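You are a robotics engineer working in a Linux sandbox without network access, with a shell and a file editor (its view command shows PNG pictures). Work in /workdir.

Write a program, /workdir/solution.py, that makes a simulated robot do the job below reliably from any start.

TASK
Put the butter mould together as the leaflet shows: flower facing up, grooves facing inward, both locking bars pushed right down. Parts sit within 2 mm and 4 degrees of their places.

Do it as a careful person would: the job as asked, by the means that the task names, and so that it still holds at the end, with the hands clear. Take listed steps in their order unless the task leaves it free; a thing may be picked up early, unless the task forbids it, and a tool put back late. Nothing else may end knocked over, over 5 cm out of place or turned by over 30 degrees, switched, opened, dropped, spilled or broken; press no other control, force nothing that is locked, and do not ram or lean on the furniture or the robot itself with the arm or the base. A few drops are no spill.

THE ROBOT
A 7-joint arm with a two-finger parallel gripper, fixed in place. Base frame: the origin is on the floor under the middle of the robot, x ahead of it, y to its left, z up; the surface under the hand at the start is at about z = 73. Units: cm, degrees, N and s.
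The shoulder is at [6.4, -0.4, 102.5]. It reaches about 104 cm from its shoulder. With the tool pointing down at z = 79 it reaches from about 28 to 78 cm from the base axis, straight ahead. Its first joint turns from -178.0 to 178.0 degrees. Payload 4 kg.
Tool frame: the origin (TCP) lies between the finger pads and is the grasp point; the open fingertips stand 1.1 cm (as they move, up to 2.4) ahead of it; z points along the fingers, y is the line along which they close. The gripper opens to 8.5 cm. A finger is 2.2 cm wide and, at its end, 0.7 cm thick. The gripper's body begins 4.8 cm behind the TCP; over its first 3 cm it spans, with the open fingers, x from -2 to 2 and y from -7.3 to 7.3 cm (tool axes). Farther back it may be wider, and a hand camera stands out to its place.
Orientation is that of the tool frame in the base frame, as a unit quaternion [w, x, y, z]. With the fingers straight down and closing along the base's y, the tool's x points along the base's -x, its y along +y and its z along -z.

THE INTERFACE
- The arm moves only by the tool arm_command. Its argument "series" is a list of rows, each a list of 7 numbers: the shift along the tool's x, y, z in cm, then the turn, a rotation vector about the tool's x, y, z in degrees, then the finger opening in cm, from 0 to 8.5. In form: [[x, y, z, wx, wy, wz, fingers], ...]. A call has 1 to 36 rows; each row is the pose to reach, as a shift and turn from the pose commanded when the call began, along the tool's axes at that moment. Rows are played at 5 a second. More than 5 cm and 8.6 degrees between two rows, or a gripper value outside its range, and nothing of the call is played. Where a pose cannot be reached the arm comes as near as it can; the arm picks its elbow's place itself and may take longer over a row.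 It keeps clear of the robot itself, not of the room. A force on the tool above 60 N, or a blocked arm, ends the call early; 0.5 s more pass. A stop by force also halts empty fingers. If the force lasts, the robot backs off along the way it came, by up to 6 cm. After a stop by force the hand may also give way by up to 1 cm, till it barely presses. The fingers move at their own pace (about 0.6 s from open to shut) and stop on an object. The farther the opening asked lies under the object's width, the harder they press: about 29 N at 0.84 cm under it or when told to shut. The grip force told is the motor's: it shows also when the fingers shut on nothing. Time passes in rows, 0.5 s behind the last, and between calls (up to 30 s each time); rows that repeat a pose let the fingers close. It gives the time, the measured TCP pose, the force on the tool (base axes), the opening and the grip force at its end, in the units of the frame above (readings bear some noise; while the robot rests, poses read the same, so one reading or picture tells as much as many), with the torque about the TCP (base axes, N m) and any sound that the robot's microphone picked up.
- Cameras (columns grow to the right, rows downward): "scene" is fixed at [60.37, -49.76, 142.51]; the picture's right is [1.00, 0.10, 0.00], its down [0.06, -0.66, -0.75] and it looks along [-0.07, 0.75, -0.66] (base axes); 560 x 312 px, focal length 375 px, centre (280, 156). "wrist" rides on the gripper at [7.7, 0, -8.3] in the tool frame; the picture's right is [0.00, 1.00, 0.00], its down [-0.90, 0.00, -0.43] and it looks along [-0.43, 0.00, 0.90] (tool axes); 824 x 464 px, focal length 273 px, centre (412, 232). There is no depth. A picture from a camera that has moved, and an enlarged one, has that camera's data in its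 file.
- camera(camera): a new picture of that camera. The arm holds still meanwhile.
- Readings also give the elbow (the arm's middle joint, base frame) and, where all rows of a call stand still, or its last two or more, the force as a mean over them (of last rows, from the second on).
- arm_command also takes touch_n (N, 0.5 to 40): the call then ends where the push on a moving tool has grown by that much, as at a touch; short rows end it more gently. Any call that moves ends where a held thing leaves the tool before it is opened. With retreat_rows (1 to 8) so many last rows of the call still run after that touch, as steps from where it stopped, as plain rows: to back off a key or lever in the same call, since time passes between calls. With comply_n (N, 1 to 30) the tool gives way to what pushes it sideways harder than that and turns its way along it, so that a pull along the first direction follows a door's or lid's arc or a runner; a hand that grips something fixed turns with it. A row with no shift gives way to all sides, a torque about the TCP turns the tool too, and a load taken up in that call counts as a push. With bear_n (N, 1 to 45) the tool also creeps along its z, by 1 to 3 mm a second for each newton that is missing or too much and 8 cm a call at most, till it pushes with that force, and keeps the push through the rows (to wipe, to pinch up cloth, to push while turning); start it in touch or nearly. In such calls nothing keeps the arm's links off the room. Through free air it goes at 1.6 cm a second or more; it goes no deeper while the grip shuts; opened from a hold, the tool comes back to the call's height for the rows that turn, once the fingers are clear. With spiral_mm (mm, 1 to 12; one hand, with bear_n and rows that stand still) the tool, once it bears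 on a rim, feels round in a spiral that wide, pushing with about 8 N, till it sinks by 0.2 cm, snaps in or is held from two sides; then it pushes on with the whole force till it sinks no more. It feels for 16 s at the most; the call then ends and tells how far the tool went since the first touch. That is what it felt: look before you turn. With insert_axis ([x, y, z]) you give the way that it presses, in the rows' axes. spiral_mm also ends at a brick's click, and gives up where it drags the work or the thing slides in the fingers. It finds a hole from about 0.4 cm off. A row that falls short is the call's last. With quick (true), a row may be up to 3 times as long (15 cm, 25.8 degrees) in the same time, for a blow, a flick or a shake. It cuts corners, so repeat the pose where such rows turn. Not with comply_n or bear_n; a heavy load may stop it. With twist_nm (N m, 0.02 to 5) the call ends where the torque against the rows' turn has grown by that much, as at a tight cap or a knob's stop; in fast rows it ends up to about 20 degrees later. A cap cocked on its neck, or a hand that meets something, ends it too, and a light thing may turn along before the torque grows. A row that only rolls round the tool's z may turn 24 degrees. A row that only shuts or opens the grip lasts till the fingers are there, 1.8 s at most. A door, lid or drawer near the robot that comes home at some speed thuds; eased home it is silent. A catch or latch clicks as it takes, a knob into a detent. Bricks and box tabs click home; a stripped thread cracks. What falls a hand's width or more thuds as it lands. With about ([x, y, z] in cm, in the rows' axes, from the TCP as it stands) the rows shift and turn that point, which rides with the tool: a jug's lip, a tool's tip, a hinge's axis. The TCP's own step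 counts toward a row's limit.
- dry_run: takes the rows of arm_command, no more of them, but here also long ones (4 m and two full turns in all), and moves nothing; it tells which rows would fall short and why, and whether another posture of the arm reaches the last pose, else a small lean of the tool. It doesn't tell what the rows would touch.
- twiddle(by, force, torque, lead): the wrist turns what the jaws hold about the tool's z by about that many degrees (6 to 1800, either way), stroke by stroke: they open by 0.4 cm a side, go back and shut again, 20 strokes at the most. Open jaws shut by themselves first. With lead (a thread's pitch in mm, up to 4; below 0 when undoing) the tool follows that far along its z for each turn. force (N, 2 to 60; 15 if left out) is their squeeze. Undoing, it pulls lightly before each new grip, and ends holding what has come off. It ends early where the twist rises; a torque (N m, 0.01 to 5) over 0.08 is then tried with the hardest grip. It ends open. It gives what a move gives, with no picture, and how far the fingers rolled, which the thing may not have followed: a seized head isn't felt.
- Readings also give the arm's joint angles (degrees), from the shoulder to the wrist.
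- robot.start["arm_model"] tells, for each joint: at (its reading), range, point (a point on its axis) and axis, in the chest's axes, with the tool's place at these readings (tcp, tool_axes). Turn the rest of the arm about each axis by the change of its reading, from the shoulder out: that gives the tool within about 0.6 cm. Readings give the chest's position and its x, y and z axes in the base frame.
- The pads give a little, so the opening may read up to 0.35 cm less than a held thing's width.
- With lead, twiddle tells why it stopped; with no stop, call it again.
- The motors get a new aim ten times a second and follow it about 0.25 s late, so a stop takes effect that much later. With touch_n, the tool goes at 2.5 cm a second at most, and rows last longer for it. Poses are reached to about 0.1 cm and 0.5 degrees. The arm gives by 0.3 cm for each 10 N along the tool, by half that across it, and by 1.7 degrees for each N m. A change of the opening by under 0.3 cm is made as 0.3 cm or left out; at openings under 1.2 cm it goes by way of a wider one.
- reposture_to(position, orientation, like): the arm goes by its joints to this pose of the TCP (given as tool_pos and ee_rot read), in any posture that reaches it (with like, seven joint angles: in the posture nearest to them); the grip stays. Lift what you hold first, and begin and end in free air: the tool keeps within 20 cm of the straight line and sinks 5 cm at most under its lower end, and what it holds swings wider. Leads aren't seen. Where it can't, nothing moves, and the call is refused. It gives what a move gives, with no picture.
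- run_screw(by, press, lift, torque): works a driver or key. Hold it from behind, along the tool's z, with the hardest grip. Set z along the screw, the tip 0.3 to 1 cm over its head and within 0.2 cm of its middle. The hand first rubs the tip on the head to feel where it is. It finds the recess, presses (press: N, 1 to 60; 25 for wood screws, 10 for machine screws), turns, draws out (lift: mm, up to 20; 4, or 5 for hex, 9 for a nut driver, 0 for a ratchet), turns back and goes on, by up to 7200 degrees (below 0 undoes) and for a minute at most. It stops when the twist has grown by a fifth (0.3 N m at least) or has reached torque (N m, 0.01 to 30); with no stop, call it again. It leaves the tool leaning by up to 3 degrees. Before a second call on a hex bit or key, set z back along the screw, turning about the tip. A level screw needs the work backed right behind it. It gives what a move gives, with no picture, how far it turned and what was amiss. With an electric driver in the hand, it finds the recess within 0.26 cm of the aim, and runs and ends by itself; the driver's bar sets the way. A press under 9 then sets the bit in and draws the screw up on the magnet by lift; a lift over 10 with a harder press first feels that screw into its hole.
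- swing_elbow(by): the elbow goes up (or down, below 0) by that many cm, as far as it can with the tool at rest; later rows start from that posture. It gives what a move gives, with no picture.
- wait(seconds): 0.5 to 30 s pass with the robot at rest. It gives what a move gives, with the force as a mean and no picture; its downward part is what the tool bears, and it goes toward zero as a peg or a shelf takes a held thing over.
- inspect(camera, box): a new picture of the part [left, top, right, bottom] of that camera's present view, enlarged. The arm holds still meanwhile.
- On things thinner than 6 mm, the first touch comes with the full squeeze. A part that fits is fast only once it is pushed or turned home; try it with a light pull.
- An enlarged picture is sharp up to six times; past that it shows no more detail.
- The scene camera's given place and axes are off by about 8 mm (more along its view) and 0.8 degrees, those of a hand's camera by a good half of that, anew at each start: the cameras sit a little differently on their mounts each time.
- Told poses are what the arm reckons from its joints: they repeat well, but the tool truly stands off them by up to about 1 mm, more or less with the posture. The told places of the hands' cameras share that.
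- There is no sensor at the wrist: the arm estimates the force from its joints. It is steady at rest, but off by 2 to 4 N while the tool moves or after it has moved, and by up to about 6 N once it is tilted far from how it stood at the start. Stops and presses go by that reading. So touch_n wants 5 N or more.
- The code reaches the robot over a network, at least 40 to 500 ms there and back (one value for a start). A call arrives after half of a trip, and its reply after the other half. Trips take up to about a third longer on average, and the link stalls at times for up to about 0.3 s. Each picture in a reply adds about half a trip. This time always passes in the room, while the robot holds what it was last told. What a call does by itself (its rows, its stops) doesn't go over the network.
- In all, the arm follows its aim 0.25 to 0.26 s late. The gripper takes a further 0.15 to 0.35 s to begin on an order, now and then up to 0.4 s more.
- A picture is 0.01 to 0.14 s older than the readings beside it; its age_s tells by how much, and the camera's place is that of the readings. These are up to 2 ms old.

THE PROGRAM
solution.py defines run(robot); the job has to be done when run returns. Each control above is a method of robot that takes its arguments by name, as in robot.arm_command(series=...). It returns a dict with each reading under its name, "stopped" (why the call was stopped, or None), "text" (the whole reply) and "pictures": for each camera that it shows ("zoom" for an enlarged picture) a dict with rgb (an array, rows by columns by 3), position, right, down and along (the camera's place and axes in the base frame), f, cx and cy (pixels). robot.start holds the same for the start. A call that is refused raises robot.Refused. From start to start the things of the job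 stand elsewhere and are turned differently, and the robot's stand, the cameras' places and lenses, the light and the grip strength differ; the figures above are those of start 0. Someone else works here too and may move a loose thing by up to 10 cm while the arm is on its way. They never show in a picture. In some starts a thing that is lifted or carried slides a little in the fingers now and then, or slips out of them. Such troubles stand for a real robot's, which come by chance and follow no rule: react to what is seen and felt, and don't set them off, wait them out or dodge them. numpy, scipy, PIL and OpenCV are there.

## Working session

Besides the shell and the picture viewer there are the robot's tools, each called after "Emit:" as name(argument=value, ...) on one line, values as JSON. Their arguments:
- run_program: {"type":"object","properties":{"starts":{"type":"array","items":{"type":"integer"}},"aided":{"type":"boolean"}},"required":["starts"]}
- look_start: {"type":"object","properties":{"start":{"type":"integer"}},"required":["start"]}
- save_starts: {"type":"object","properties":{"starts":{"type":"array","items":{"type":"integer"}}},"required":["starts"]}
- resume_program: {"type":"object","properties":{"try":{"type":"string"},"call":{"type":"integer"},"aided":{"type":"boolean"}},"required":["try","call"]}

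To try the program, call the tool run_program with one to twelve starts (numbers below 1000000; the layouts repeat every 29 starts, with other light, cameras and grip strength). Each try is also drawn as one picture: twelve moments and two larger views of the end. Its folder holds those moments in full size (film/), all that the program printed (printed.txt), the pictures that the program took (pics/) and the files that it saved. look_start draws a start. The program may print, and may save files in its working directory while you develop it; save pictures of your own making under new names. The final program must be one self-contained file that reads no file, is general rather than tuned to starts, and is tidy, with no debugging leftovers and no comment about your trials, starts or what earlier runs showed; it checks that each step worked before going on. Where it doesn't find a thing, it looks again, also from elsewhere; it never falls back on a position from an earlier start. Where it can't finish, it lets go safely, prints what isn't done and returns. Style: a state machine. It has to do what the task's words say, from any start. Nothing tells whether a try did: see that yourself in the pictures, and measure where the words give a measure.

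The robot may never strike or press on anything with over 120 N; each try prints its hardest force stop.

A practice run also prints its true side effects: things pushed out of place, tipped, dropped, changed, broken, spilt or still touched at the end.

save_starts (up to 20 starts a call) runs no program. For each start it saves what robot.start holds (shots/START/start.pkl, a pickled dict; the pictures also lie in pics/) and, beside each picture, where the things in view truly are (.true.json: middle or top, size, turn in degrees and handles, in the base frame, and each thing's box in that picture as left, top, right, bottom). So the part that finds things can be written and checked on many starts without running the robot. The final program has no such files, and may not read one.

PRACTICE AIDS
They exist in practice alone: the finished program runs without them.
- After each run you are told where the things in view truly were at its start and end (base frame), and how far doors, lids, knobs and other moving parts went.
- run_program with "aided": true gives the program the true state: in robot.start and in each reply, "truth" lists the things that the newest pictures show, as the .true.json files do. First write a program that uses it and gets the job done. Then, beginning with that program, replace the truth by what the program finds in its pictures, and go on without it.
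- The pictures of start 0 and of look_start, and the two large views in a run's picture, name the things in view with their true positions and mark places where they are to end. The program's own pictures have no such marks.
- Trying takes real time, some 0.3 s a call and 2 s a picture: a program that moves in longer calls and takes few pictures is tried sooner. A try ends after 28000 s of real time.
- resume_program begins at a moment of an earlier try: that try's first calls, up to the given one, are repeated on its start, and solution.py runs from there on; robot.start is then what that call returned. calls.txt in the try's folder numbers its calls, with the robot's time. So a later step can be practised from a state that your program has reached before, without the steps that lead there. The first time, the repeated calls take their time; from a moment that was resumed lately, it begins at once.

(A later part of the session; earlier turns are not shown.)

View /workdir/dev/a.png

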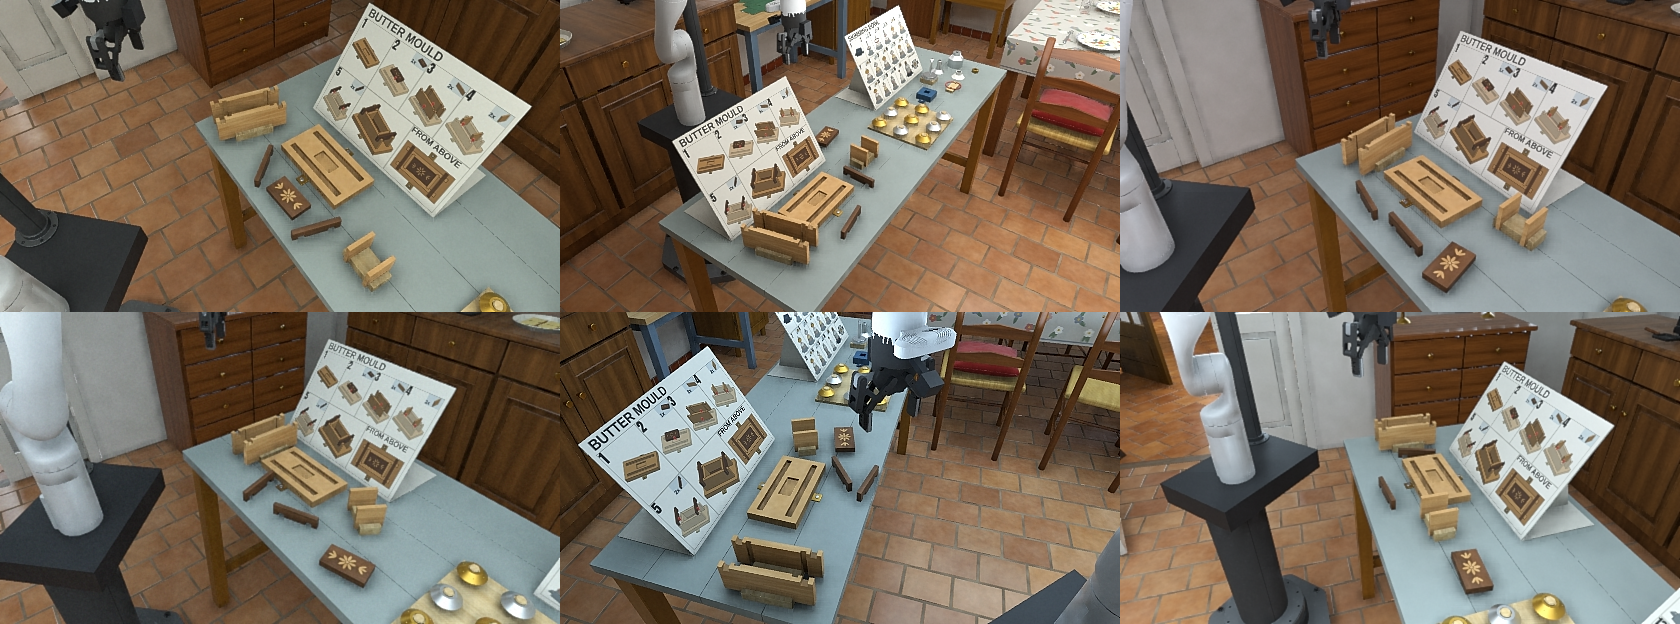

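```bash
cd /workdir; python3 - <<'E'
import json,numpy as np
c=json.load(open('runs/004_start0/pics/011_zoom.json'))
def un(u,v,z):
    u*=824/900;v=(v-1012)*824/900
    d=np.array(c['along'])+np.array(c['right'])*(u-c['cx'])/c['f']+np.array(c['down'])*(v-c['cy'])/c['f']
    p=np.array(c['position']);return p+d*(z-p[2])/d[2]
P=[un(*q,75) for q in [(505,1065),(706,1246),(369,1501),(170,1362)]]
print(np.round(P,2),np.mean(P,0),[np.linalg.norm(P[i]-P[i-1]) for i in range(4)],np.degrees(np.arctan2(*(P[2]-P[1])[1::-1])))
E
cat > dev/basic.py <<'E'
import numpy as np, pickle
from scipy.spatial.transform import Rotation as Rot
def pose(r):
    q=r['ee_rot'];return np.array(r['tool_pos'],float),Rot.from_quat([q[1],q[2],q[3],q[0]]).as_matrix()
def down(az,tilt=0):
    a=np.radians(az);x=np.array([np.cos(a),np.sin(a),0]);z=np.array([0,0,-1.])
    return np.c_[x,np.cross(z,x),z]@Rot.from_euler('y',tilt,degrees=True).as_matrix()
class A:
    def __init__(s,robot): s.rb=robot;s.r=robot.start;s.g=8.5;s.log=[]
    def go(s,p,R,g=None,**kw):
        p0,R0=pose(s.r)
        if g is not None:s.g=g
        d=R0.T@(np.array(p)-p0);w=Rot.from_matrix(R0.T@R).as_rotvec(degrees=True)
        n=int(max(1,np.ceil(np.linalg.norm(d)/3),np.ceil(np.linalg.norm(w)/7)))
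        rows=[[*(d*k/n),*(w*k/n),s.g] for k in range(1,n+1)]
        s.r=s.rb.arm_command(series=[[float(x) for x in r] for r in rows+[rows[-1]]],**kw)
        p1,R1=pose(s.r)
        print('go',np.round(p,1),'err',np.round(p1-p,2),np.round(Rot.from_matrix(R1@R.T).as_rotvec(degrees=True),2),s.r['stopped'],s.r['joint angles'],s.r['contact_force'],s.r['finger_gap'],s.r['grasp_force'])
    def shot(s,tag,pt=None,zoom=1,cam='wrist'):
        if pt is None: r=s.rb.camera(camera=cam);c=r['pictures'][cam];s.last=c
        else:
            c=s.rb.start['pictures'][cam];h,w=c['rgb'].shape[:2]
            if cam=='wrist':
                p,R=pose(s.r);p0,R0=pose(s.rb.start);M=R@R0.T
                o=p+M@(c['position']-p0);ax=[M@c[k] for k in('right','down','along')]
            else: o=c['position'];ax=[c[k] for k in('right','down','along')]
            q=np.array(ax)@(np.array(pt)-o);u=c['cx']+c['f']*q[0]/q[2];v=c['cy']+c['f']*q[1]/q[2]
            a,b=w/zoom/2,h/zoom/2;u=np.clip(u,a,w-a);v=np.clip(v,b,h-b)
            r=s.rb.inspect(camera=cam,box=[int(u-a),int(v-b),int(u+a),int(v+b)]);c=r['pictures']['zoom']
        s.log.append(dict(tag=tag,cam=cam,pic=c,r={k:v for k,v in r.items() if k!='pictures'}))
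    def save(s): pickle.dump(s.log,open('log.pkl','wb'))
    def aim(s,pt,az,dist,tilt=0,ang=15):
        R=down(az,tilt);a=np.radians(ang)
        cam=np.array(pt)-dist*(R@np.array([-np.sin(a),0,np.cos(a)]))
        s.go(cam-R@np.array([7.7,0,-8.3]),R)
E
cat dev/basic.py > solution.py; cat >> solution.py <<'E'
def run(robot):
    a=A(robot)
    B=[53.6,26.6,75]
    a.go([45,25,104],down(150))
    for az in (135,90,45,0,-45,-90,-120):
        a.aim(B,az,36,ang=15);a.shot('base');a.shot('base',B,3)
    a.go([48,22,104],down(-45))
    for az in (-45,45,135):
        a.aim(B,az,22,ang=15);a.shot('base',B,1.8)
    a.shot('hand',pose(a.r)[0]+[0,0,8],3,'scene')
    L=[38.6,38.7,80]
    a.aim(L,135,22);a.shot('long',L,1.7)
    a.aim(L,141,22,tilt=-20,ang=25);a.shot('long',L,1.7)
    a.aim(L,90,22);a.shot('long',L,1.7)
    a.aim(L,51,22);a.shot('long',L,1.7)
    a.aim(L,-39,24,ang=25);a.shot('long',L,1.7)
    b=[54.2,13.3,75]
    a.go([45,25,98],down(-39))
    a.aim(b,-18,20,ang=25);a.shot('bar',b,3)
    a.shot('hand',pose(a.r)[0]+[0,0,8],3,'scene')
    a.aim(b,-108,20,ang=25);a.shot('bar',b,3)
    a.shot('hand',pose(a.r)[0]+[0,0,8],3,'scene')
    a.aim(b,-108,22,tilt=-25,ang=25);a.shot('bar',b,3)
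    S=[75,11,78]
    a.aim(S,-120,22,ang=25);a.shot('short',S,2.5)
    F=[73.1,-3.3,74.5]
    a.aim(F,-126,18,ang=25);a.shot('flower',F,2.5)
    a.aim(F,-126,22,tilt=-45,ang=25);a.shot('flower',F,2.5)
    a.aim(F,-80,18,ang=15);a.shot('flower',F,2.5)
    a.go([60,0,90],down(-90))
    for g in (8.5,5.5,3,1.2):
        a.go([60,0,86],down(-90),g);a.rb.wait(seconds=1);a.shot('fingers');a.shot('hand',[60,0,92],3,'scene')
    a.go([60,0,86],down(0));a.shot('hand',[60,0,92],3,'scene');a.shot('hand',[60,0,104],2,'scene')
    a.save()
E
```

```text
[[46.44 31.09 75.  ]
 [55.15 39.58 75.  ]
 [70.08 24.34 75.  ]
 [61.46 15.9  75.  ]] [58.2822247  27.72556903 75.        ] [np.float64(21.355482295006063), np.float64(12.158901542810783), np.float64(21.33531945868362), np.float64(12.068488389890378)] -45.57140680903681
```

Emit:
run_program(starts=[0], aided=true)

```text
start 0: the program ran to its end; ended at 99 s after 77 calls; force stops 0; side effects: none; picture: runs/005_start0/film.png
truly, at the start (base frame, cm): carved flower block middle [73.1, -3.3, 74.1], turned 144.0 degrees; long grooved board middle [36.3, 40.6, 77.4], turned -129.0 degrees; short end board middle [72.1, 11.8, 76.9], turned -17.0 degrees; dark locking bar middle [41.7, 24.1, 74.5], turned 92.0 degrees; long grooved board middle [40.9, 36.8, 77.4], turned 51.0 degrees; short end board middle [77.9, 10.1, 76.9], turned -17.0 degrees; dark locking bar middle [54.2, 13.3, 74.5], turned 72.0 degrees; slotted side rest middle [38.6, 38.7, 74.2], turned -39.0 degrees
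truly, at the end (base frame, cm): carved flower block middle [73.1, -3.3, 74.1], turned 144.0 degrees; long grooved board middle [36.3, 40.6, 77.4], turned -129.0 degrees; short end board middle [72.1, 11.8, 76.9], turned -17.0 degrees; dark locking bar middle [41.7, 24.1, 74.5], turned 92.0 degrees; long grooved board middle [40.9, 36.8, 77.4], turned 51.0 degrees; short end board middle [77.9, 10.1, 76.9], turned -17.0 degrees; dark locking bar middle [54.2, 13.3, 74.5], turned 72.0 degrees; slotted end rest middle [75.0, 11.0, 74.2], turned -17.0 degrees; gold cone disc middle [80.5, -12.6, 76.0], turned -45.0 degrees; silver cone disc middle [86.6, -6.4, 76.0], turned -45.0 degrees; gold cone disc middle [92.8, -0.3, 76.0], turned -45.0 degrees; gold cone disc middle [92.8, -12.6, 76.0], turned -45.0 degrees; pegged draining board middle [92.8, -12.6, 75.0], turned -45.0 degrees; leaflet middle [77.6, 34.1, 86.3], turned -40.0 degrees; silver cone disc middle [98.9, -6.4, 76.0], turned -45.0 degrees
[1.1, -0.7, -0.9] 8.51 0.1
go [34.3 42.1 90.4] err [ 0.    0.02 -0.02] [-0.28  0.17 -0.21] None [72.9, 38.2, 9.3, 82.9, 15.1, 65.5, 68.5] [1.3, -1.5, -1.1] 8.51 0.0
go [38.6 36.7 93. ] err [0.06 0.02 0.01] [ 0.16 -0.32  0.32] None [57.8, 30.5, 14.9, 88.3, -8.4, 61.9, 49.3] [1.8, 0.4, -1.9] 8.51 0.1
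go [37.3 37.1 93. ] err [-0.02 -0.03  0.03] [ 0.26  0.25 -0.07] None [64.4, 30.8, 23.2, 89.3, -13.5, 62.7, 13.2] [1.1, -1.1, -0.1] 8.51 0.1
go [40.5 37.2 93.5] err [ 0.02  0.03 -0.04] [-0.18  0.18  0.1 ] None [73.9, 37.8, 46.5, 84.5, -28.0, 70.2, -62.7] [-1.1, -1.4, 0.1] 8.51 0.1
go [45 25 98] err [0.   0.   0.09] [ 0.14 -0.29 -0.15] None [64.6, 29.2, 49.8, 89.7, -23.1, 71.6, -50.4] [0.6, -1.2, 0.0] 8.51 0.1
go [54.9 13.1 84.8] err [-0.01 -0.05 -0.08] [-0.08  0.24  0.17] None [37.6, 42.6, 38.1, 91.1, -29.7, 57.1, -8.2] [2.3, -0.1, 0.1] 8.51 0.1
go [54.  12.6 84.8] err [-0.04  0.02  0.06] [-0.05 -0.32 -0.07] None [48.6, 48.6, 59.3, 94.5, -45.8, 64.0, -84.5] [0.9, -1.7, -1.3] 8.51 0.1
go [52.2  7.2 84.9] err [-0.03  0.08  0.06] [-0.18  0.09 -0.32] None [24.7, 40.1, 47.7, 109.9, -65.1, 62.0, -49.1] [2.3, -2.0, -1.7] 8.51 0.1
go [74.2  9.6 89.6] err [ 0.03  0.03 -0.13] [-0.02  0.26  0.26] None [19.1, 67.0, 55.5, 29.7, -49.5, 94.9, -114.6] [1.0, -0.8, -0.7] 8.51 0.1
go [73.2 -3.2 82.5] err [0.03 0.   0.06] [0.26 0.   0.26] None [13.6, 68.3, 56.0, 45.7, -51.1, 83.7, -102.6] [1.2, -0.5, -0.8] 8.51 0.0
go [ 67.6 -10.9  81.6] err [-0.04  0.07  0.06] [-0.12  0.1  -0.09] None [-12.0, 59.3, 34.4, 81.8, -81.1, 76.0, -48.0] [0.9, -2.1, 0.4] 8.51 0.0
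go [72.6 -0.3 83.6] err [ 0.01 -0.03 -0.01] [-0.13 -0.34 -0.18] None [16.0, 65.0, 50.5, 48.7, -45.0, 80.7, -60.4] [-0.2, -0.9, -0.4] 8.51 0.1
go [60  0 90] err [-0.04 -0.01 -0.02] [0.08 0.24 0.16] None [29.4, 48.0, 57.5, 80.4, -40.8, 73.8, -59.2] [1.1, -0.7, -0.7] 8.51 0.0
go [60  0 86] err [ 0.04 -0.03  0.  ] [ 0.24 -0.08 -0.32] None [29.2, 51.0, 56.4, 83.4, -44.1, 69.2, -57.1] [2.5, -0.4, -2.2] 8.51 0.1
go [60  0 86] err [ 0.05 -0.02  0.02] [-0.32 -0.16  0.24] None [29.6, 51.0, 56.5, 83.5, -43.7, 68.9, -57.0] [1.9, -0.2, -1.9] 5.52 0.1
go [60  0 86] err [-0.03  0.05  0.01] [ 0.24 -0.08  0.16] None [29.4, 50.8, 56.3, 83.7, -43.9, 69.0, -56.7] [2.0, 0.2, -2.7] 3.04 0.1
go [60  0 86] err [ 0.05 -0.01 -0.06] [-0.24  0.08 -0.32] None [29.4, 51.2, 56.5, 83.2, -43.7, 69.3, -57.5] [0.0, -1.1, -3.1] 1.25 0.1
go [60  0 86] err [ 0.   -0.05 -0.02] [0.   0.23 0.34] None [19.5, 44.5, 35.2, 82.8, -27.3, 61.6, 21.4] [0.7, -1.2, -0.9] 1.25 0.0
```

```bash
cd /workdir; ls runs/005_start0; cat > dev/showlog.py <<'E'
import sys,pickle,cv2,numpy as np
L=pickle.load(open(sys.argv[1],'rb'));cols=int(sys.argv[2]);W=int(sys.argv[3])
idx=[int(i) for i in sys.argv[4:]] or range(len(L))
O=[]
for i in idx:
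    a=np.ascontiguousarray(L[i]['pic']['rgb'][...,::-1]);a=cv2.resize(a,(W,int(W*464/824)),interpolation=cv2.INTER_AREA if W<a.shape[1] else cv2.INTER_CUBIC);cv2.putText(a,f"{i} {L[i]['tag']}",(3,14),0,.5,(0,255,255),1);O.append(a)
while len(O)%cols:O.append(O[0]*0)
cv2.imwrite('dev/a.png',np.vstack([np.hstack(O[i:i+cols]) for i in range(0,len(O),cols)]))
E
python3 dev/showlog.py runs/005_start0/log.pkl 6 320
```

```text
calls.txt
film
film.png
log.pkl
pics
printed.txt
solution.py
```

View /workdir/dev/a.png

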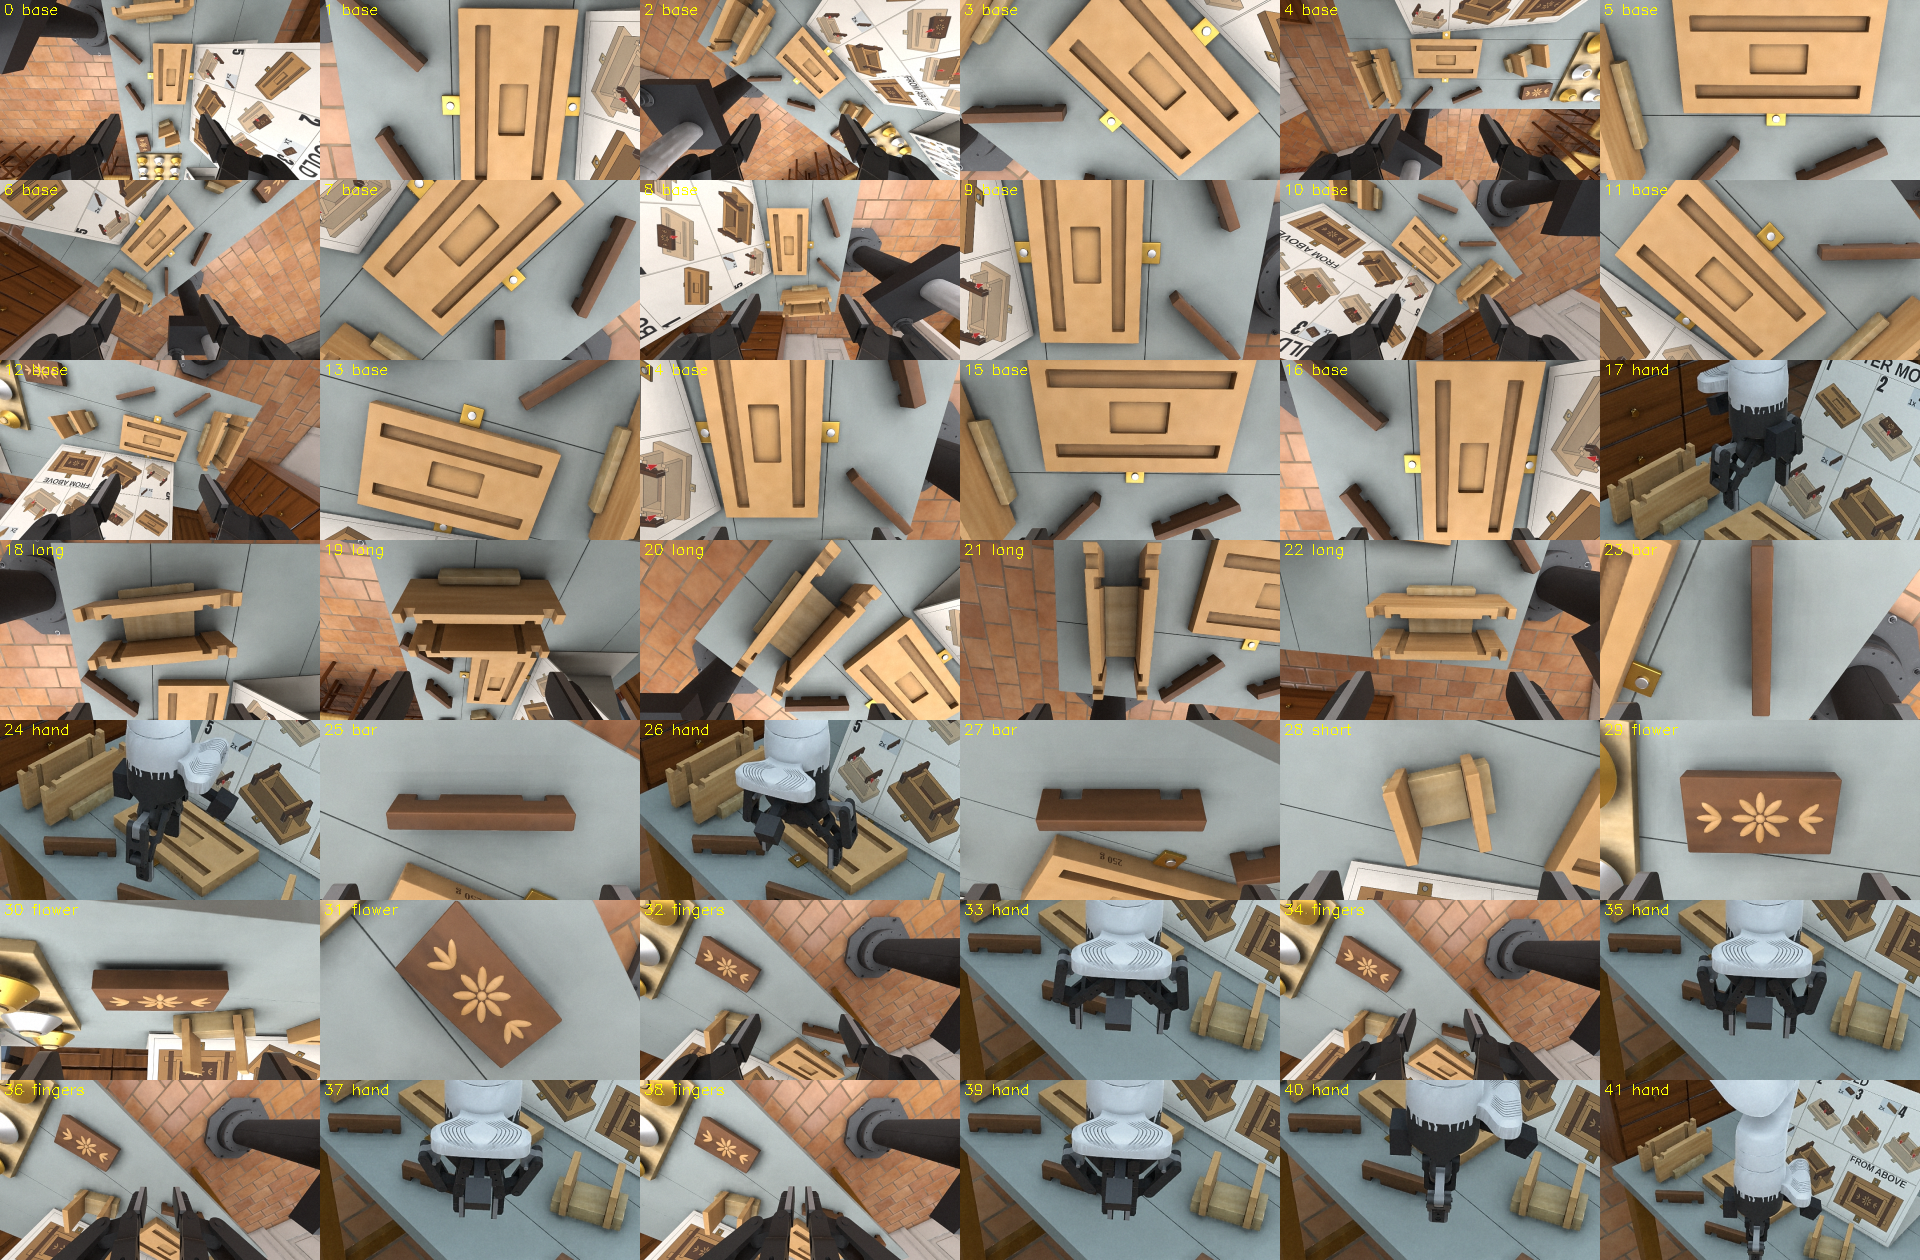

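```bash
cd /workdir; python3 dev/showlog.py runs/005_start0/log.pkl 2 824 15 22 27 30 40 33
```

```text
(no output)
```

View /workdir/dev/a.png

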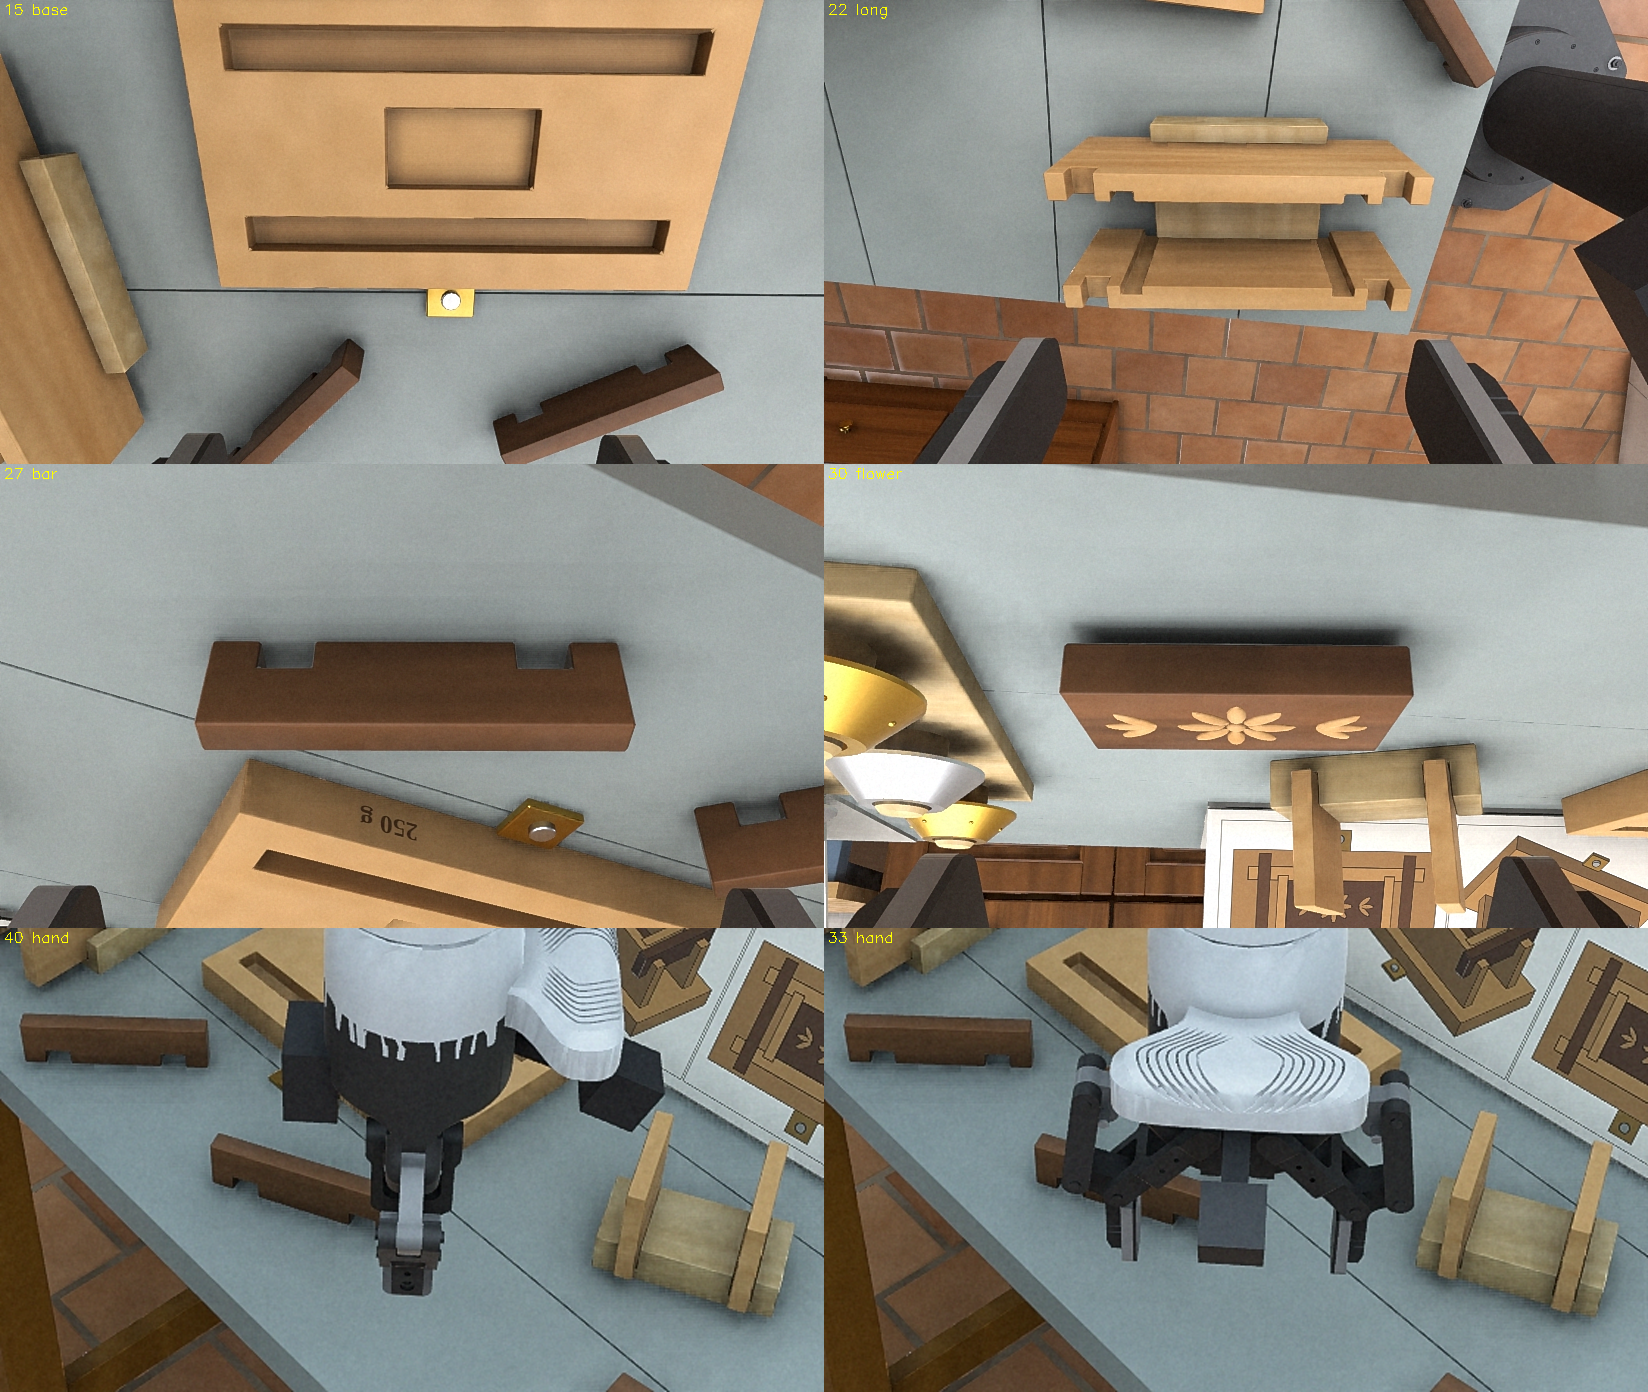

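```bash
cd /workdir; cat > dev/measure.py <<'E'
import numpy as np,cv2,pickle,sys
from scipy.spatial.transform import Rotation as Rot
from scipy.optimize import least_squares
def se3(v):
    T=np.eye(4);T[:3,3]=v[:3];T[:3,:3]=Rot.from_rotvec(v[3:],degrees=True).as_matrix();return T
def build(solid,cuts):
    B=np.array(solid+cuts,float).reshape(-1,3,2)
    G=[np.unique(np.round(B[:,a],6)) for a in range(3)]
    C=np.stack(np.meshgrid(*[(g[1:]+g[:-1])/2 for g in G],indexing='ij'),-1)
    F=np.zeros(C.shape[:3],bool)
    for i,b in enumerate(B): F[((C>b[:,0])&(C<b[:,1])).all(-1)]=i<len(solid)
    boxes=np.array([[[G[a][i[a]],G[a][i[a]+1]] for a in range(3)] for i in np.argwhere(F)])
    Fp=np.pad(F,1).astype(int);E=[];K=[]
    for a in range(3):
        b,c=(a+1)%3,(a+2)%3;f=Fp.transpose(a,b,c)[1:-1];n=f[:,:-1,:-1]+f[:,1:,:-1]+f[:,:-1,1:]+f[:,1:,1:]
        for i,j,k in np.argwhere(n%2==1):
            e=np.zeros((2,3));e[:,a]=G[a][i:i+2];e[:,b]=G[b][j];e[:,c]=G[c][k];E.append(e);K.append(n[i,j,k])
    return boxes,np.array(E),np.array(K)
def base(p):
    return build([[-p['bL']/2,p['bL']/2,-p['bW']/2,p['bW']/2,0,p['bH']]],
      [[-p['sL']/2,p['sL']/2,s*p['sY']-p['sW']/2,s*p['sY']+p['sW']/2,p['bH']-p['sD'],p['bH']] for s in(1,-1)]+[[-p['pL']/2,p['pL']/2,-p['pW']/2,p['pW']/2,p['bH']-p['pD'],p['bH']]])
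def long_(p):
    return build([[-p['lL']/2,p['lL']/2,-p['lT']/2,p['lT']/2,0,7.2]],
      [[s*p['gX']-p['gW']/2,s*p['gX']+p['gW']/2,p['lT']/2-p['gD'],p['lT']/2,0,7.2] for s in(1,-1)]+[[s*p['nX']-p['nW']/2,s*p['nX']+p['nW']/2,-p['lT']/2,p['lT']/2,7.2-p['nD'],7.2] for s in(1,-1)])
def bar(p):
    return build([[-p['aL']/2,p['aL']/2,-p['aT']/2,p['aT']/2,0,p['aH']]],[[s*p['mX']-p['mW']/2,s*p['mX']+p['mW']/2,-p['aT']/2,p['aT']/2,0,p['mD']] for s in(1,-1)])
def short(p): return build([[-p['hL']/2,p['hL']/2,-p['hT']/2,p['hT']/2,0,6.2]],[])
def flower(p): return build([[-p['fL']/2,p['fL']/2,-p['fW']/2,p['fW']/2,p['f0'],p['f1']]],[])
def rest(p): return build([[-p['rL']/2,p['rL']/2,-p['rW']/2,p['rW']/2,0,2.4]],[[-p['rL']/2,p['rL']/2,s*3-.78,s*3+.78,.8,2.4] for s in(1,-1)])
def rest2(p): return build([[-p['qL']/2,p['qL']/2,-p['qW']/2,p['qW']/2,0,2.4]],[[-p['qL']/2,p['qL']/2,s*3-.58,s*3+.58,.8,2.4] for s in(1,-1)])
P=dict(bL=21.,bW=12.,bH=2.,sL=18.2,sY=3.5,sW=1.6,sD=.9,pL=6.1,pW=3.2,pD=.7,lL=18.,lT=1.4,gX=5.5,gW=1.15,gD=.5,nX=7.4,nW=1.35,nD=1.,aL=11.2,aT=1.2,aH=3.,mX=3.5,mW=1.55,mD=.9,hL=6.5,hT=1.,fL=9.8,fW=5.5,f0=.6,f1=2.1,rL=10.,rW=9.6,qL=5.,qW=9.2)
objs=[[base,[58.2,27.6,73,0,0,-45.5]],[long_,[36.3,40.6,73.8,0,0,-129]],[long_,[40.9,36.8,73.8,0,0,51]],[bar,[41.7,24.1,73,0,0,182]],[bar,[54.2,13.3,73,0,0,162]],[short,[72.1,11.8,73.8,0,0,73]],[short,[77.9,10.1,73.8,0,0,73]],[flower,[73.1,-3.3,73,0,0,144]],[rest,[38.6,38.7,73,0,0,51]],[rest2,[75,11,73,0,0,73]]]
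L=[l for l in pickle.load(open('runs/005_start0/log.pkl','rb')) if l['cam']=='wrist' and l['tag']!='fingers']
V=[]
for l in L:
    c=l['pic'];T=np.eye(4);T[:3,:3]=Rot.from_matrix(np.c_[c['right'],c['down'],c['along']]).as_matrix();T[:3,3]=c['position']
    V.append(dict(T=T,f=c['f'],c=np.array([c['cx'],c['cy']]),im=cv2.GaussianBlur(c['rgb'].astype(np.float32),(0,0),.8),rgb=c['rgb']))
names=list(P);x=np.r_[[P[n] for n in names],np.zeros(6),np.ravel([o[1] for o in objs]),np.zeros(6*len(V)),0,0,0,0];nP=len(names);nO=len(objs)
def un(x): return dict(zip(names,x[:nP])),se3(x[nP:nP+6]),x[nP+6:nP+6+6*nO].reshape(-1,6),x[nP+6+6*nO:-4].reshape(-1,6)
def proj(v,T,X,x):
    q=(X-T[:3,3])@T[:3,:3];n=q[:,:2]/q[:,2:];n=n*(1+x[-4]*.01+.01*x[-3]*(n**2).sum(1,keepdims=True));return n*v['f']+v['c']-.5+x[-2:],q[:,2]
def geom(x,S=None):
    p,H,O,D=un(x);sh={f:f(p) for f in {o[0] for o in objs}};Ts=[se3(o) for o in O]
    E=np.concatenate([sh[o[0]][1]@T[:3,:3].T+T[:3,3] for o,T in zip(objs,Ts)])
    return sh,Ts,E,[v['T']@se3(d)@H for v,d in zip(V,D)]
def hidden(X,o,sh,Ts):
    h=np.zeros(len(X),bool)
    for ob,T in zip(objs,Ts):
        a=(X-T[:3,3])@T[:3,:3];d=(o-T[:3,3])@T[:3,:3]-a;b=sh[ob[0]][0]
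        t0=(b[None,:,:,0]+.01-a[:,None])/d[:,None];t1=(b[None,:,:,1]-.01-a[:,None])/d[:,None]
        lo=np.minimum(t0,t1).max(-1);hi=np.maximum(t0,t1).min(-1);h|=((hi>lo)&(hi>0)&(lo<1)).any(1)
    return h
x0=x.copy()
sig=np.r_[np.ones(nP)*.3,[1,1,1,2,2,2],np.tile([1,1,.02,.05,.05,5],nO),np.tile([.05,.05,.05,.08,.08,.08],len(V)),.1,.1,.001,.001]
for i in (1,2,5,6): sig[nP+6+6*i+3:nP+6+6*i+5]=2
for it,rad in enumerate([.7,.6,.5,.4,.3,.2,.15,.12,.1,.08,.06]):
    sh,Ts,E,Cs=geom(x);ln=np.linalg.norm(E[:,1]-E[:,0],axis=1);n=np.maximum(1,(ln/.5).astype(int))
    ei=np.repeat(np.arange(len(E)),n);t=np.concatenate([(np.arange(k)+.5)/k for k in n])[:,None];M=[]
    X=E[ei,0]*(1-t)+E[ei,1]*t;Tn=(E[ei,1]-E[ei,0])/ln[ei,None]
    for v,C in zip(V,Cs):
        u,z=proj(v,C,X,x);ok=(z>3)&(u>8).all(1)&(u<[816,456]).all(1)&((u[:,1]-v['c'][1])/v['f']<.17)&(v['f']/z>10)
        i=np.flatnonzero(ok);i=i[~hidden(X[i],C[:3,3],sh,Ts)]
        if len(i)<3:M.append(None);continue
        u=u[i];d=proj(v,C,X[i]+.01*Tn[i],x)[0]-u;d/=np.linalg.norm(d,axis=1,keepdims=True);nn=d[:,::-1]*[1,-1]
        r=np.maximum(rad*v['f']/z[i],1.5);s=np.arange(-30,30.1,.5)
        pr=sum(cv2.remap(v['im'],*(u[:,None]+nn[:,None]*s[None,:,None]+k*d[:,None]).astype(np.float32).transpose(2,0,1),cv2.INTER_CUBIC) for k in(-2,0,2))/3
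        g=np.linalg.norm(np.gradient(pr,axis=1),axis=2)*2
        pk=(g>=np.roll(g,1,1))&(g>np.roll(g,-1,1));sc=pk*np.sqrt(g)*np.exp(-.5*(s/r[:,None])**2)*(abs(s)<2*r[:,None])*(g>3);sc[:,[0,-1]]=0
        j=np.clip(sc.argmax(1),1,len(s)-2);a=np.arange(len(i));good=sc[a,j]>0
        off=s[j]+.25*(g[a,j-1]-g[a,j+1])/(g[a,j-1]-2*g[a,j]+g[a,j+1]-1e-9)
        M.append((i[good],(u+nn*off[:,None])[good],nn[good]))
    def res(x):
        sh,Ts,E,Cs=geom(x);X=E[ei,0]*(1-t)+E[ei,1]*t
        return np.concatenate([((proj(v,C,X[m[0]],x)[0]-m[1])*m[2]).sum(1) for v,C,m in zip(V,Cs,M) if m is not None])
    r0=res(x);J=np.stack([(res(x+1e-4*np.eye(len(x))[k])-r0)/1e-4 for k in range(len(x))],1);dx=np.zeros(len(x));sg=sig.copy()
    if it<3: sg[:nP]=.001
    for k in range(6):
        r=r0+J@dx;c=max(.5,rad*6);w=1/(1+(r/c)**2)/4
        dx=np.linalg.solve(J.T@(J*w[:,None])+np.diag(sg**-2),-J.T@(w*r0)-(x-x0)/sg**2)
    x+=dx;print(it,len(r),np.median(abs(r)).round(3),x[nP:nP+6].round(3),x[-4:].round(3),flush=True)
p,H,O,D=un(x);print({k:round(float(v),3) for k,v in p.items()});np.set_printoptions(suppress=True,linewidth=150);print(O.round(2));print(D.std(0).round(3))
sh,Ts,E,Cs=geom(x);X=E[ei,0]*(1-t)+E[ei,1]*t;out=[]
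for v,C,m in zip(V,Cs,M):
    a=v['rgb'][...,::-1].copy();u,z=proj(v,C,X,x);i=np.flatnonzero((z>3)&(abs(u)<2000).all(1));i=i[~hidden(X[i],C[:3,3],sh,Ts)]
    for q in u[i]:cv2.circle(a,tuple((q*16).astype(int)),16,(0,255,0),-1,cv2.LINE_AA,4)
    out.append(a)
cv2.imwrite('dev/a.png',np.vstack([np.hstack([out[i] for i in r]) for r in((15,21),(24,25))]))
E
time python3 dev/measure.py
```

```text
0 9998 1.117 [ 0.072 -0.25   0.294  0.284  0.006 -0.528] [ 0.072  0.083 -0.     0.   ]
1 9689 0.826 [ 0.048 -0.186  0.317  0.543 -0.001 -0.436] [ 0.121  0.174 -0.     0.   ]
2 9600 0.784 [ 0.045 -0.215  0.311  0.485  0.    -0.441] [ 0.12   0.145 -0.     0.   ]
3 9752 0.234 [-0.002 -0.231  0.298  0.447  0.054 -0.437] [ 0.004  0.014 -0.     0.   ]
4 9849 0.22 [-0.002 -0.231  0.302  0.448  0.055 -0.429] [ 0.015 -0.002 -0.     0.   ]
5 10521 0.207 [-0.007 -0.236  0.305  0.434  0.066 -0.427] [ 0.029 -0.008 -0.     0.   ]
6 10557 0.182 [-0.009 -0.238  0.314  0.43   0.072 -0.424] [ 0.026 -0.015 -0.     0.   ]
7 9840 0.18 [-0.006 -0.235  0.32   0.434  0.066 -0.423] [ 0.021 -0.015  0.     0.   ]
8 10503 0.179 [-0.008 -0.238  0.327  0.427  0.072 -0.421] [ 0.023 -0.018  0.     0.   ]
9 10498 0.172 [-0.007 -0.237  0.334  0.427  0.073 -0.42 ] [ 0.017 -0.022  0.     0.   ]
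10 10517 0.171 [-0.006 -0.236  0.333  0.428  0.071 -0.42 ] [ 0.018 -0.021  0.     0.   ]
{'bL': 21.13, 'bW': 11.924, 'bH': 2.145, 'sL': 18.145, 'sY': 3.5, 'sW': 1.544, 'sD': 0.003, 'pL': 6.146, 'pW': 3.126, 'pD': 0.869, 'lL': 17.863, 'lT': 1.332, 'gX': 5.462, 'gW': 1.142, 'gD': 0.501, 'nX': 7.381, 'nW': 1.337, 'nD': 1.023, 'aL': 11.138, 'aT': 1.126, 'aH': 2.96, 'mX': 3.496, 'mW': 1.528, 'mD': 1.022, 'hL': 6.454, 'hT': 0.921, 'fL': 9.783, 'fW': 5.436, 'f0': 0.603, 'f1': 2.146, 'rL': 9.928, 'rW': 9.562, 'qL': 4.714, 'qW': 9.43}
[[  57.46   27.91   73.     -0.01    0.04  -44.93]
 [  36.09   40.51   73.8    -0.28    0.25 -129.25]
 [  40.73   36.72   73.8     0.24    0.27   50.77]
 [  41.49   24.09   73.01   -0.     -0.01  181.63]
 [  54.04   13.26   73.      0.     -0.    162.05]
 [  72.03   11.81   73.8    -0.34    0.35   73.16]
 [  77.73   10.12   73.8    -0.08    0.29   73.34]
 [  72.98   -3.34   73.      0.     -0.    143.7 ]
 [  38.41   38.6    72.98    0.02    0.01   50.7 ]
 [  74.81   10.95   73.      0.     -0.     73.33]]
[0.009 0.009 0.014 0.012 0.013 0.014]
real	0m22.796s
user	0m25.175s
sys	0m0.344s
```

View /workdir/dev/a.png

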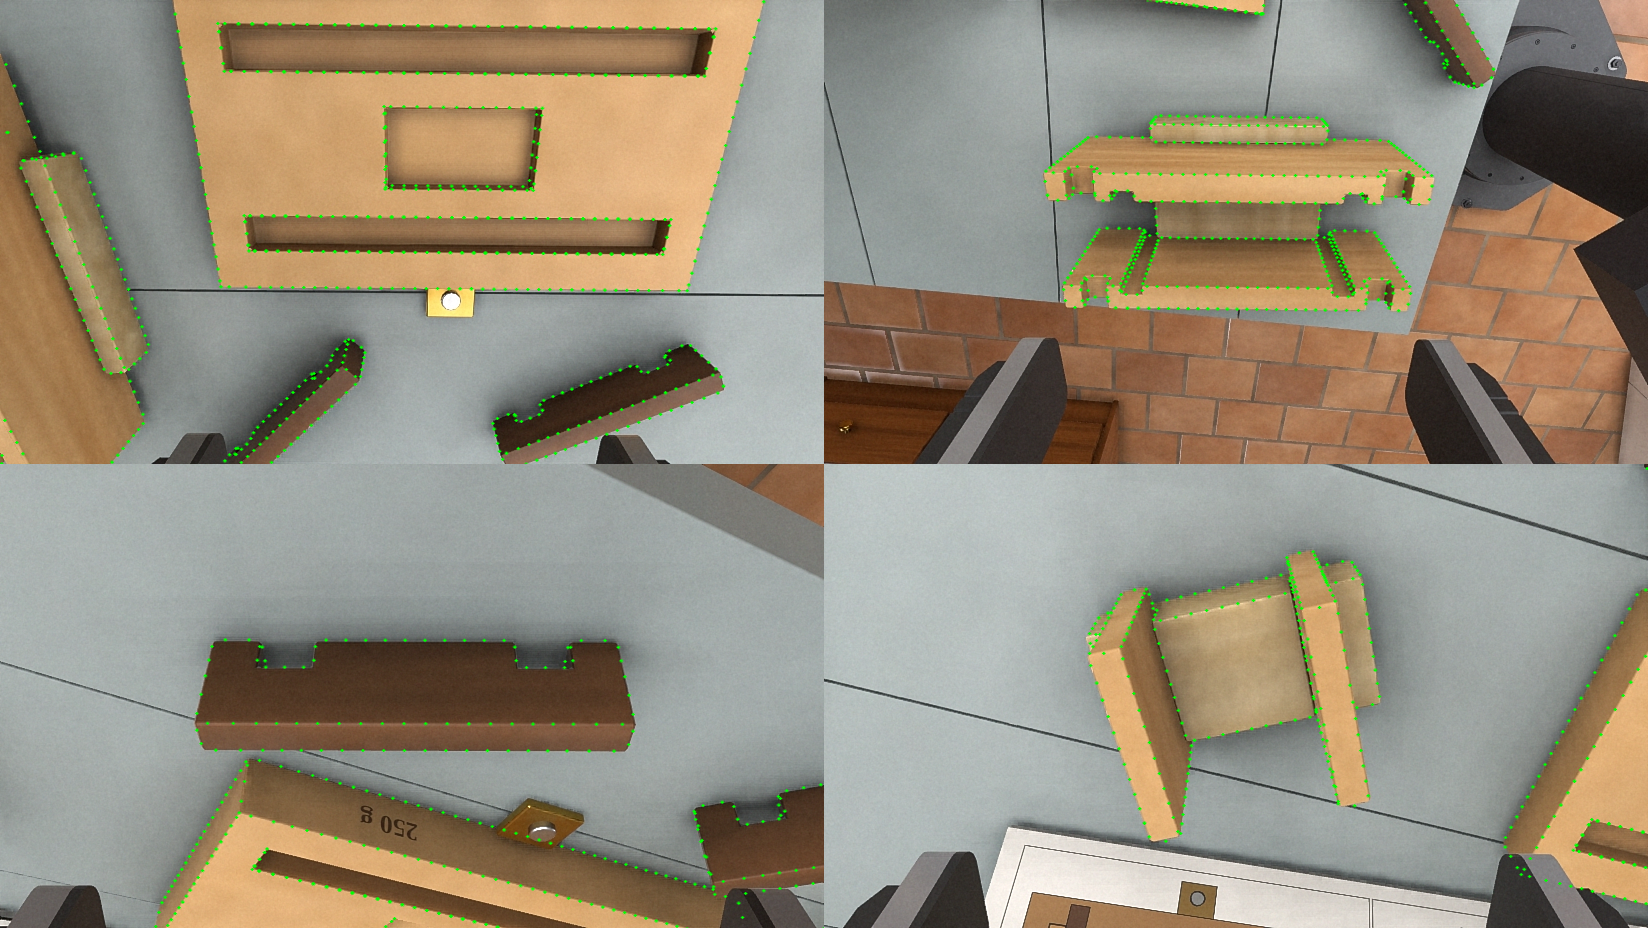

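```bash
cd /workdir; python3 - <<'E'
s=open('dev/measure.py').read()
s=s.replace("E.append(e);K.append(n[i,j,k])","E.append(e);q=f[i,j:j+2,k:k+2];m=np.zeros((2,3));m[0,b]=q[0].sum()-q[1].sum();m[1,c]=q[:,0].sum()-q[:,1].sum();K.append(m*(n[i,j,k]==1))")
s=s.replace("sD=.9","sD=1.3").replace("bL=21.,","rho0=.05,rho1=.05,rho2=.05,rho3=.05,bL=21.2,").replace("bH=2.,","bH=2.2,").replace("pD=.7","pD=.9").replace("qL=5.","qL=4.8").replace("qW=9.2","qW=9.5").replace("f1=2.1","f1=2.2").replace("[58.2,27.6,73,0,0,-45.5]","[57.5,27.9,73,0,0,-45]")
s=s.replace("    return sh,Ts,E,[v","    global NN,RH\n    NN=np.concatenate([sh[o[0]][2]@T[:3,:3].T for o,T in zip(objs,Ts)]);RH=np.concatenate([np.full(len(sh[o[0]][2]),p['rho%d'%{base:0,long_:1,short:1,bar:2,flower:2}.get(o[0],3)]) for o in objs])\n    return sh,Ts,E,[v")
s=s.replace("x0=x.copy()","""def bev(X,e,C):
    N=NN[e];d=np.einsum('nij,nj->ni',N,C[:3,3]-X);both=(d>0).all(1,keepdims=True);m=np.where(both,1,abs(d[:,::-1]));m=m/(np.linalg.norm(m,axis=1,keepdims=True)+1e-9)
    return X+RH[e,None]*np.einsum('ni,nij->nj',m-1,N)
x0=x.copy()""")
s=s.replace("proj(v,C,X[m[0]],x)","proj(v,C,bev(X[m[0]],ei[m[0]],C),x)")
s=s.replace("[.7,.6,.5,.4,.3,.2,.15,.12,.1,.08,.06]","[.4,.3,.25,.2,.2,.15,.12,.1,.08,.08,.06]")
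open('dev/measure2.py','w').write(s)
E
python3 dev/measure2.py | tail -14
```

```text
9 9834 0.207 [-0.008 -0.241  0.341  0.433  0.075 -0.404] [ 0.022 -0.012  0.    -0.   ]
10 9776 0.207 [-0.006 -0.241  0.342  0.434  0.073 -0.404] [ 0.023 -0.013  0.    -0.   ]
{'rho0': 0.002, 'rho1': 0.121, 'rho2': 0.135, 'rho3': 0.101, 'bL': 21.134, 'bW': 11.926, 'bH': 2.133, 'sL': 18.15, 'sY': 3.499, 'sW': 1.546, 'sD': 1.15, 'pL': 6.146, 'pW': 3.127, 'pD': 0.901, 'lL': 17.946, 'lT': 1.394, 'gX': 5.462, 'gW': 1.082, 'gD': 0.502, 'nX': 7.386, 'nW': 1.272, 'nD': 1.011, 'aL': 11.193, 'aT': 1.195, 'aH': 3.004, 'mX': 3.495, 'mW': 1.486, 'mD': 0.999, 'hL': 6.523, 'hT': 0.987, 'fL': 9.828, 'fW': 5.479, 'f0': 0.572, 'f1': 2.181, 'rL': 9.975, 'rW': 9.601, 'qL': 4.779, 'qW': 9.515}
[[  57.46   27.9    73.     -0.      0.02  -44.95]
 [  36.1    40.5    73.8    -0.24    0.1  -129.27]
 [  40.73   36.71   73.8     0.17    0.27   50.75]
 [  41.49   24.1    73.01    0.     -0.    181.6 ]
 [  54.05   13.27   72.99    0.     -0.01  162.02]
 [  71.99   11.82   73.8     0.2     0.55   73.49]
 [  77.73   10.09   73.8    -0.06    0.3    73.23]
 [  72.97   -3.35   73.      0.     -0.    143.66]
 [  38.41   38.6    73.      0.01    0.01   50.71]
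 [  74.82   10.93   73.      0.     -0.     73.22]]
[0.01  0.008 0.015 0.012 0.015 0.012]
```

```bash
cd /workdir; cat dev/basic.py > solution.py; cat >> solution.py <<'E'
def run(robot):
    np.set_printoptions(suppress=True,linewidth=200,precision=2)
    a=A(robot)
    a.go([50,20,100],down(135));a.go([50,20,92],down(90))
    p,R=pose(a.r);out=open('o.txt','w')
    def rel(rows,tag,**kw):
        nonlocal p,R
        r=robot.arm_command(series=[[float(x) for x in q]+[8.5] for q in rows],**kw)
        q=np.array(rows[-1],float);p=p+R@q[:3];R=R@Rot.from_rotvec(q[3:],degrees=True).as_matrix()
        p1,R1=pose(r);print(tag,q,'err',R.T@(p1-p),Rot.from_matrix(R.T@R1).as_rotvec(degrees=True),r['contact_force'],r['stopped'],r['clock'],file=out);a.r=r
        return r
    Z=[0]*6
    for i in range(3): rel([Z],'zero')
    rel([Z]*8,'zero8')
    for i in range(5): rel([[.03,0,0,0,0,0]],'x')
    for i in range(5): rel([[-.03,0,0,0,0,0]],'x')
    for i in range(4): rel([[0,.03,0,0,0,0]],'y')
    for i in range(4): rel([[0,0,0,0,0,.15]],'rz')
    for i in range(4): rel([[0,0,0,0,0,-.15]],'rz')
    for i in range(4): rel([[0,0,0,.15,0,0]],'rx')
    for i in range(4): rel([[0,0,0,-.15,0,0]],'rx')
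    for i in range(4): rel([[0,0,.3,0,0,0]],'z')
    for i in range(3): rel([[0,0,1,0,0,0]],'ztouch',touch_n=8)
    for i in range(3): rel([[0,0,-2,0,0,0]],'z')
    for i in range(3): rel([[0,0,.2*k,0,0,0] for k in range(1,11)],'z')
    for i in range(2): rel([[2,0,0,0,0,5]],'xr')
    for i in range(2): rel([[-2,0,0,0,0,-5]],'xr')
    print(a.r['text'],file=out)
    r=robot.dry_run(series=[[-50,30,0,0,0,0,8.5]]);print(r,file=out)
    r=robot.dry_run(series=[[0,0,0,0,0,-100,8.5],[0,0,0,0,0,-170,8.5]]);print(r,file=out)
    r=robot.dry_run(series=[[0,0,0,0,0,30,8.5]]);print(r,file=out)
    r=robot.swing_elbow(by=20);print(r['text'],file=out)
E
```

```text
(no output)
```

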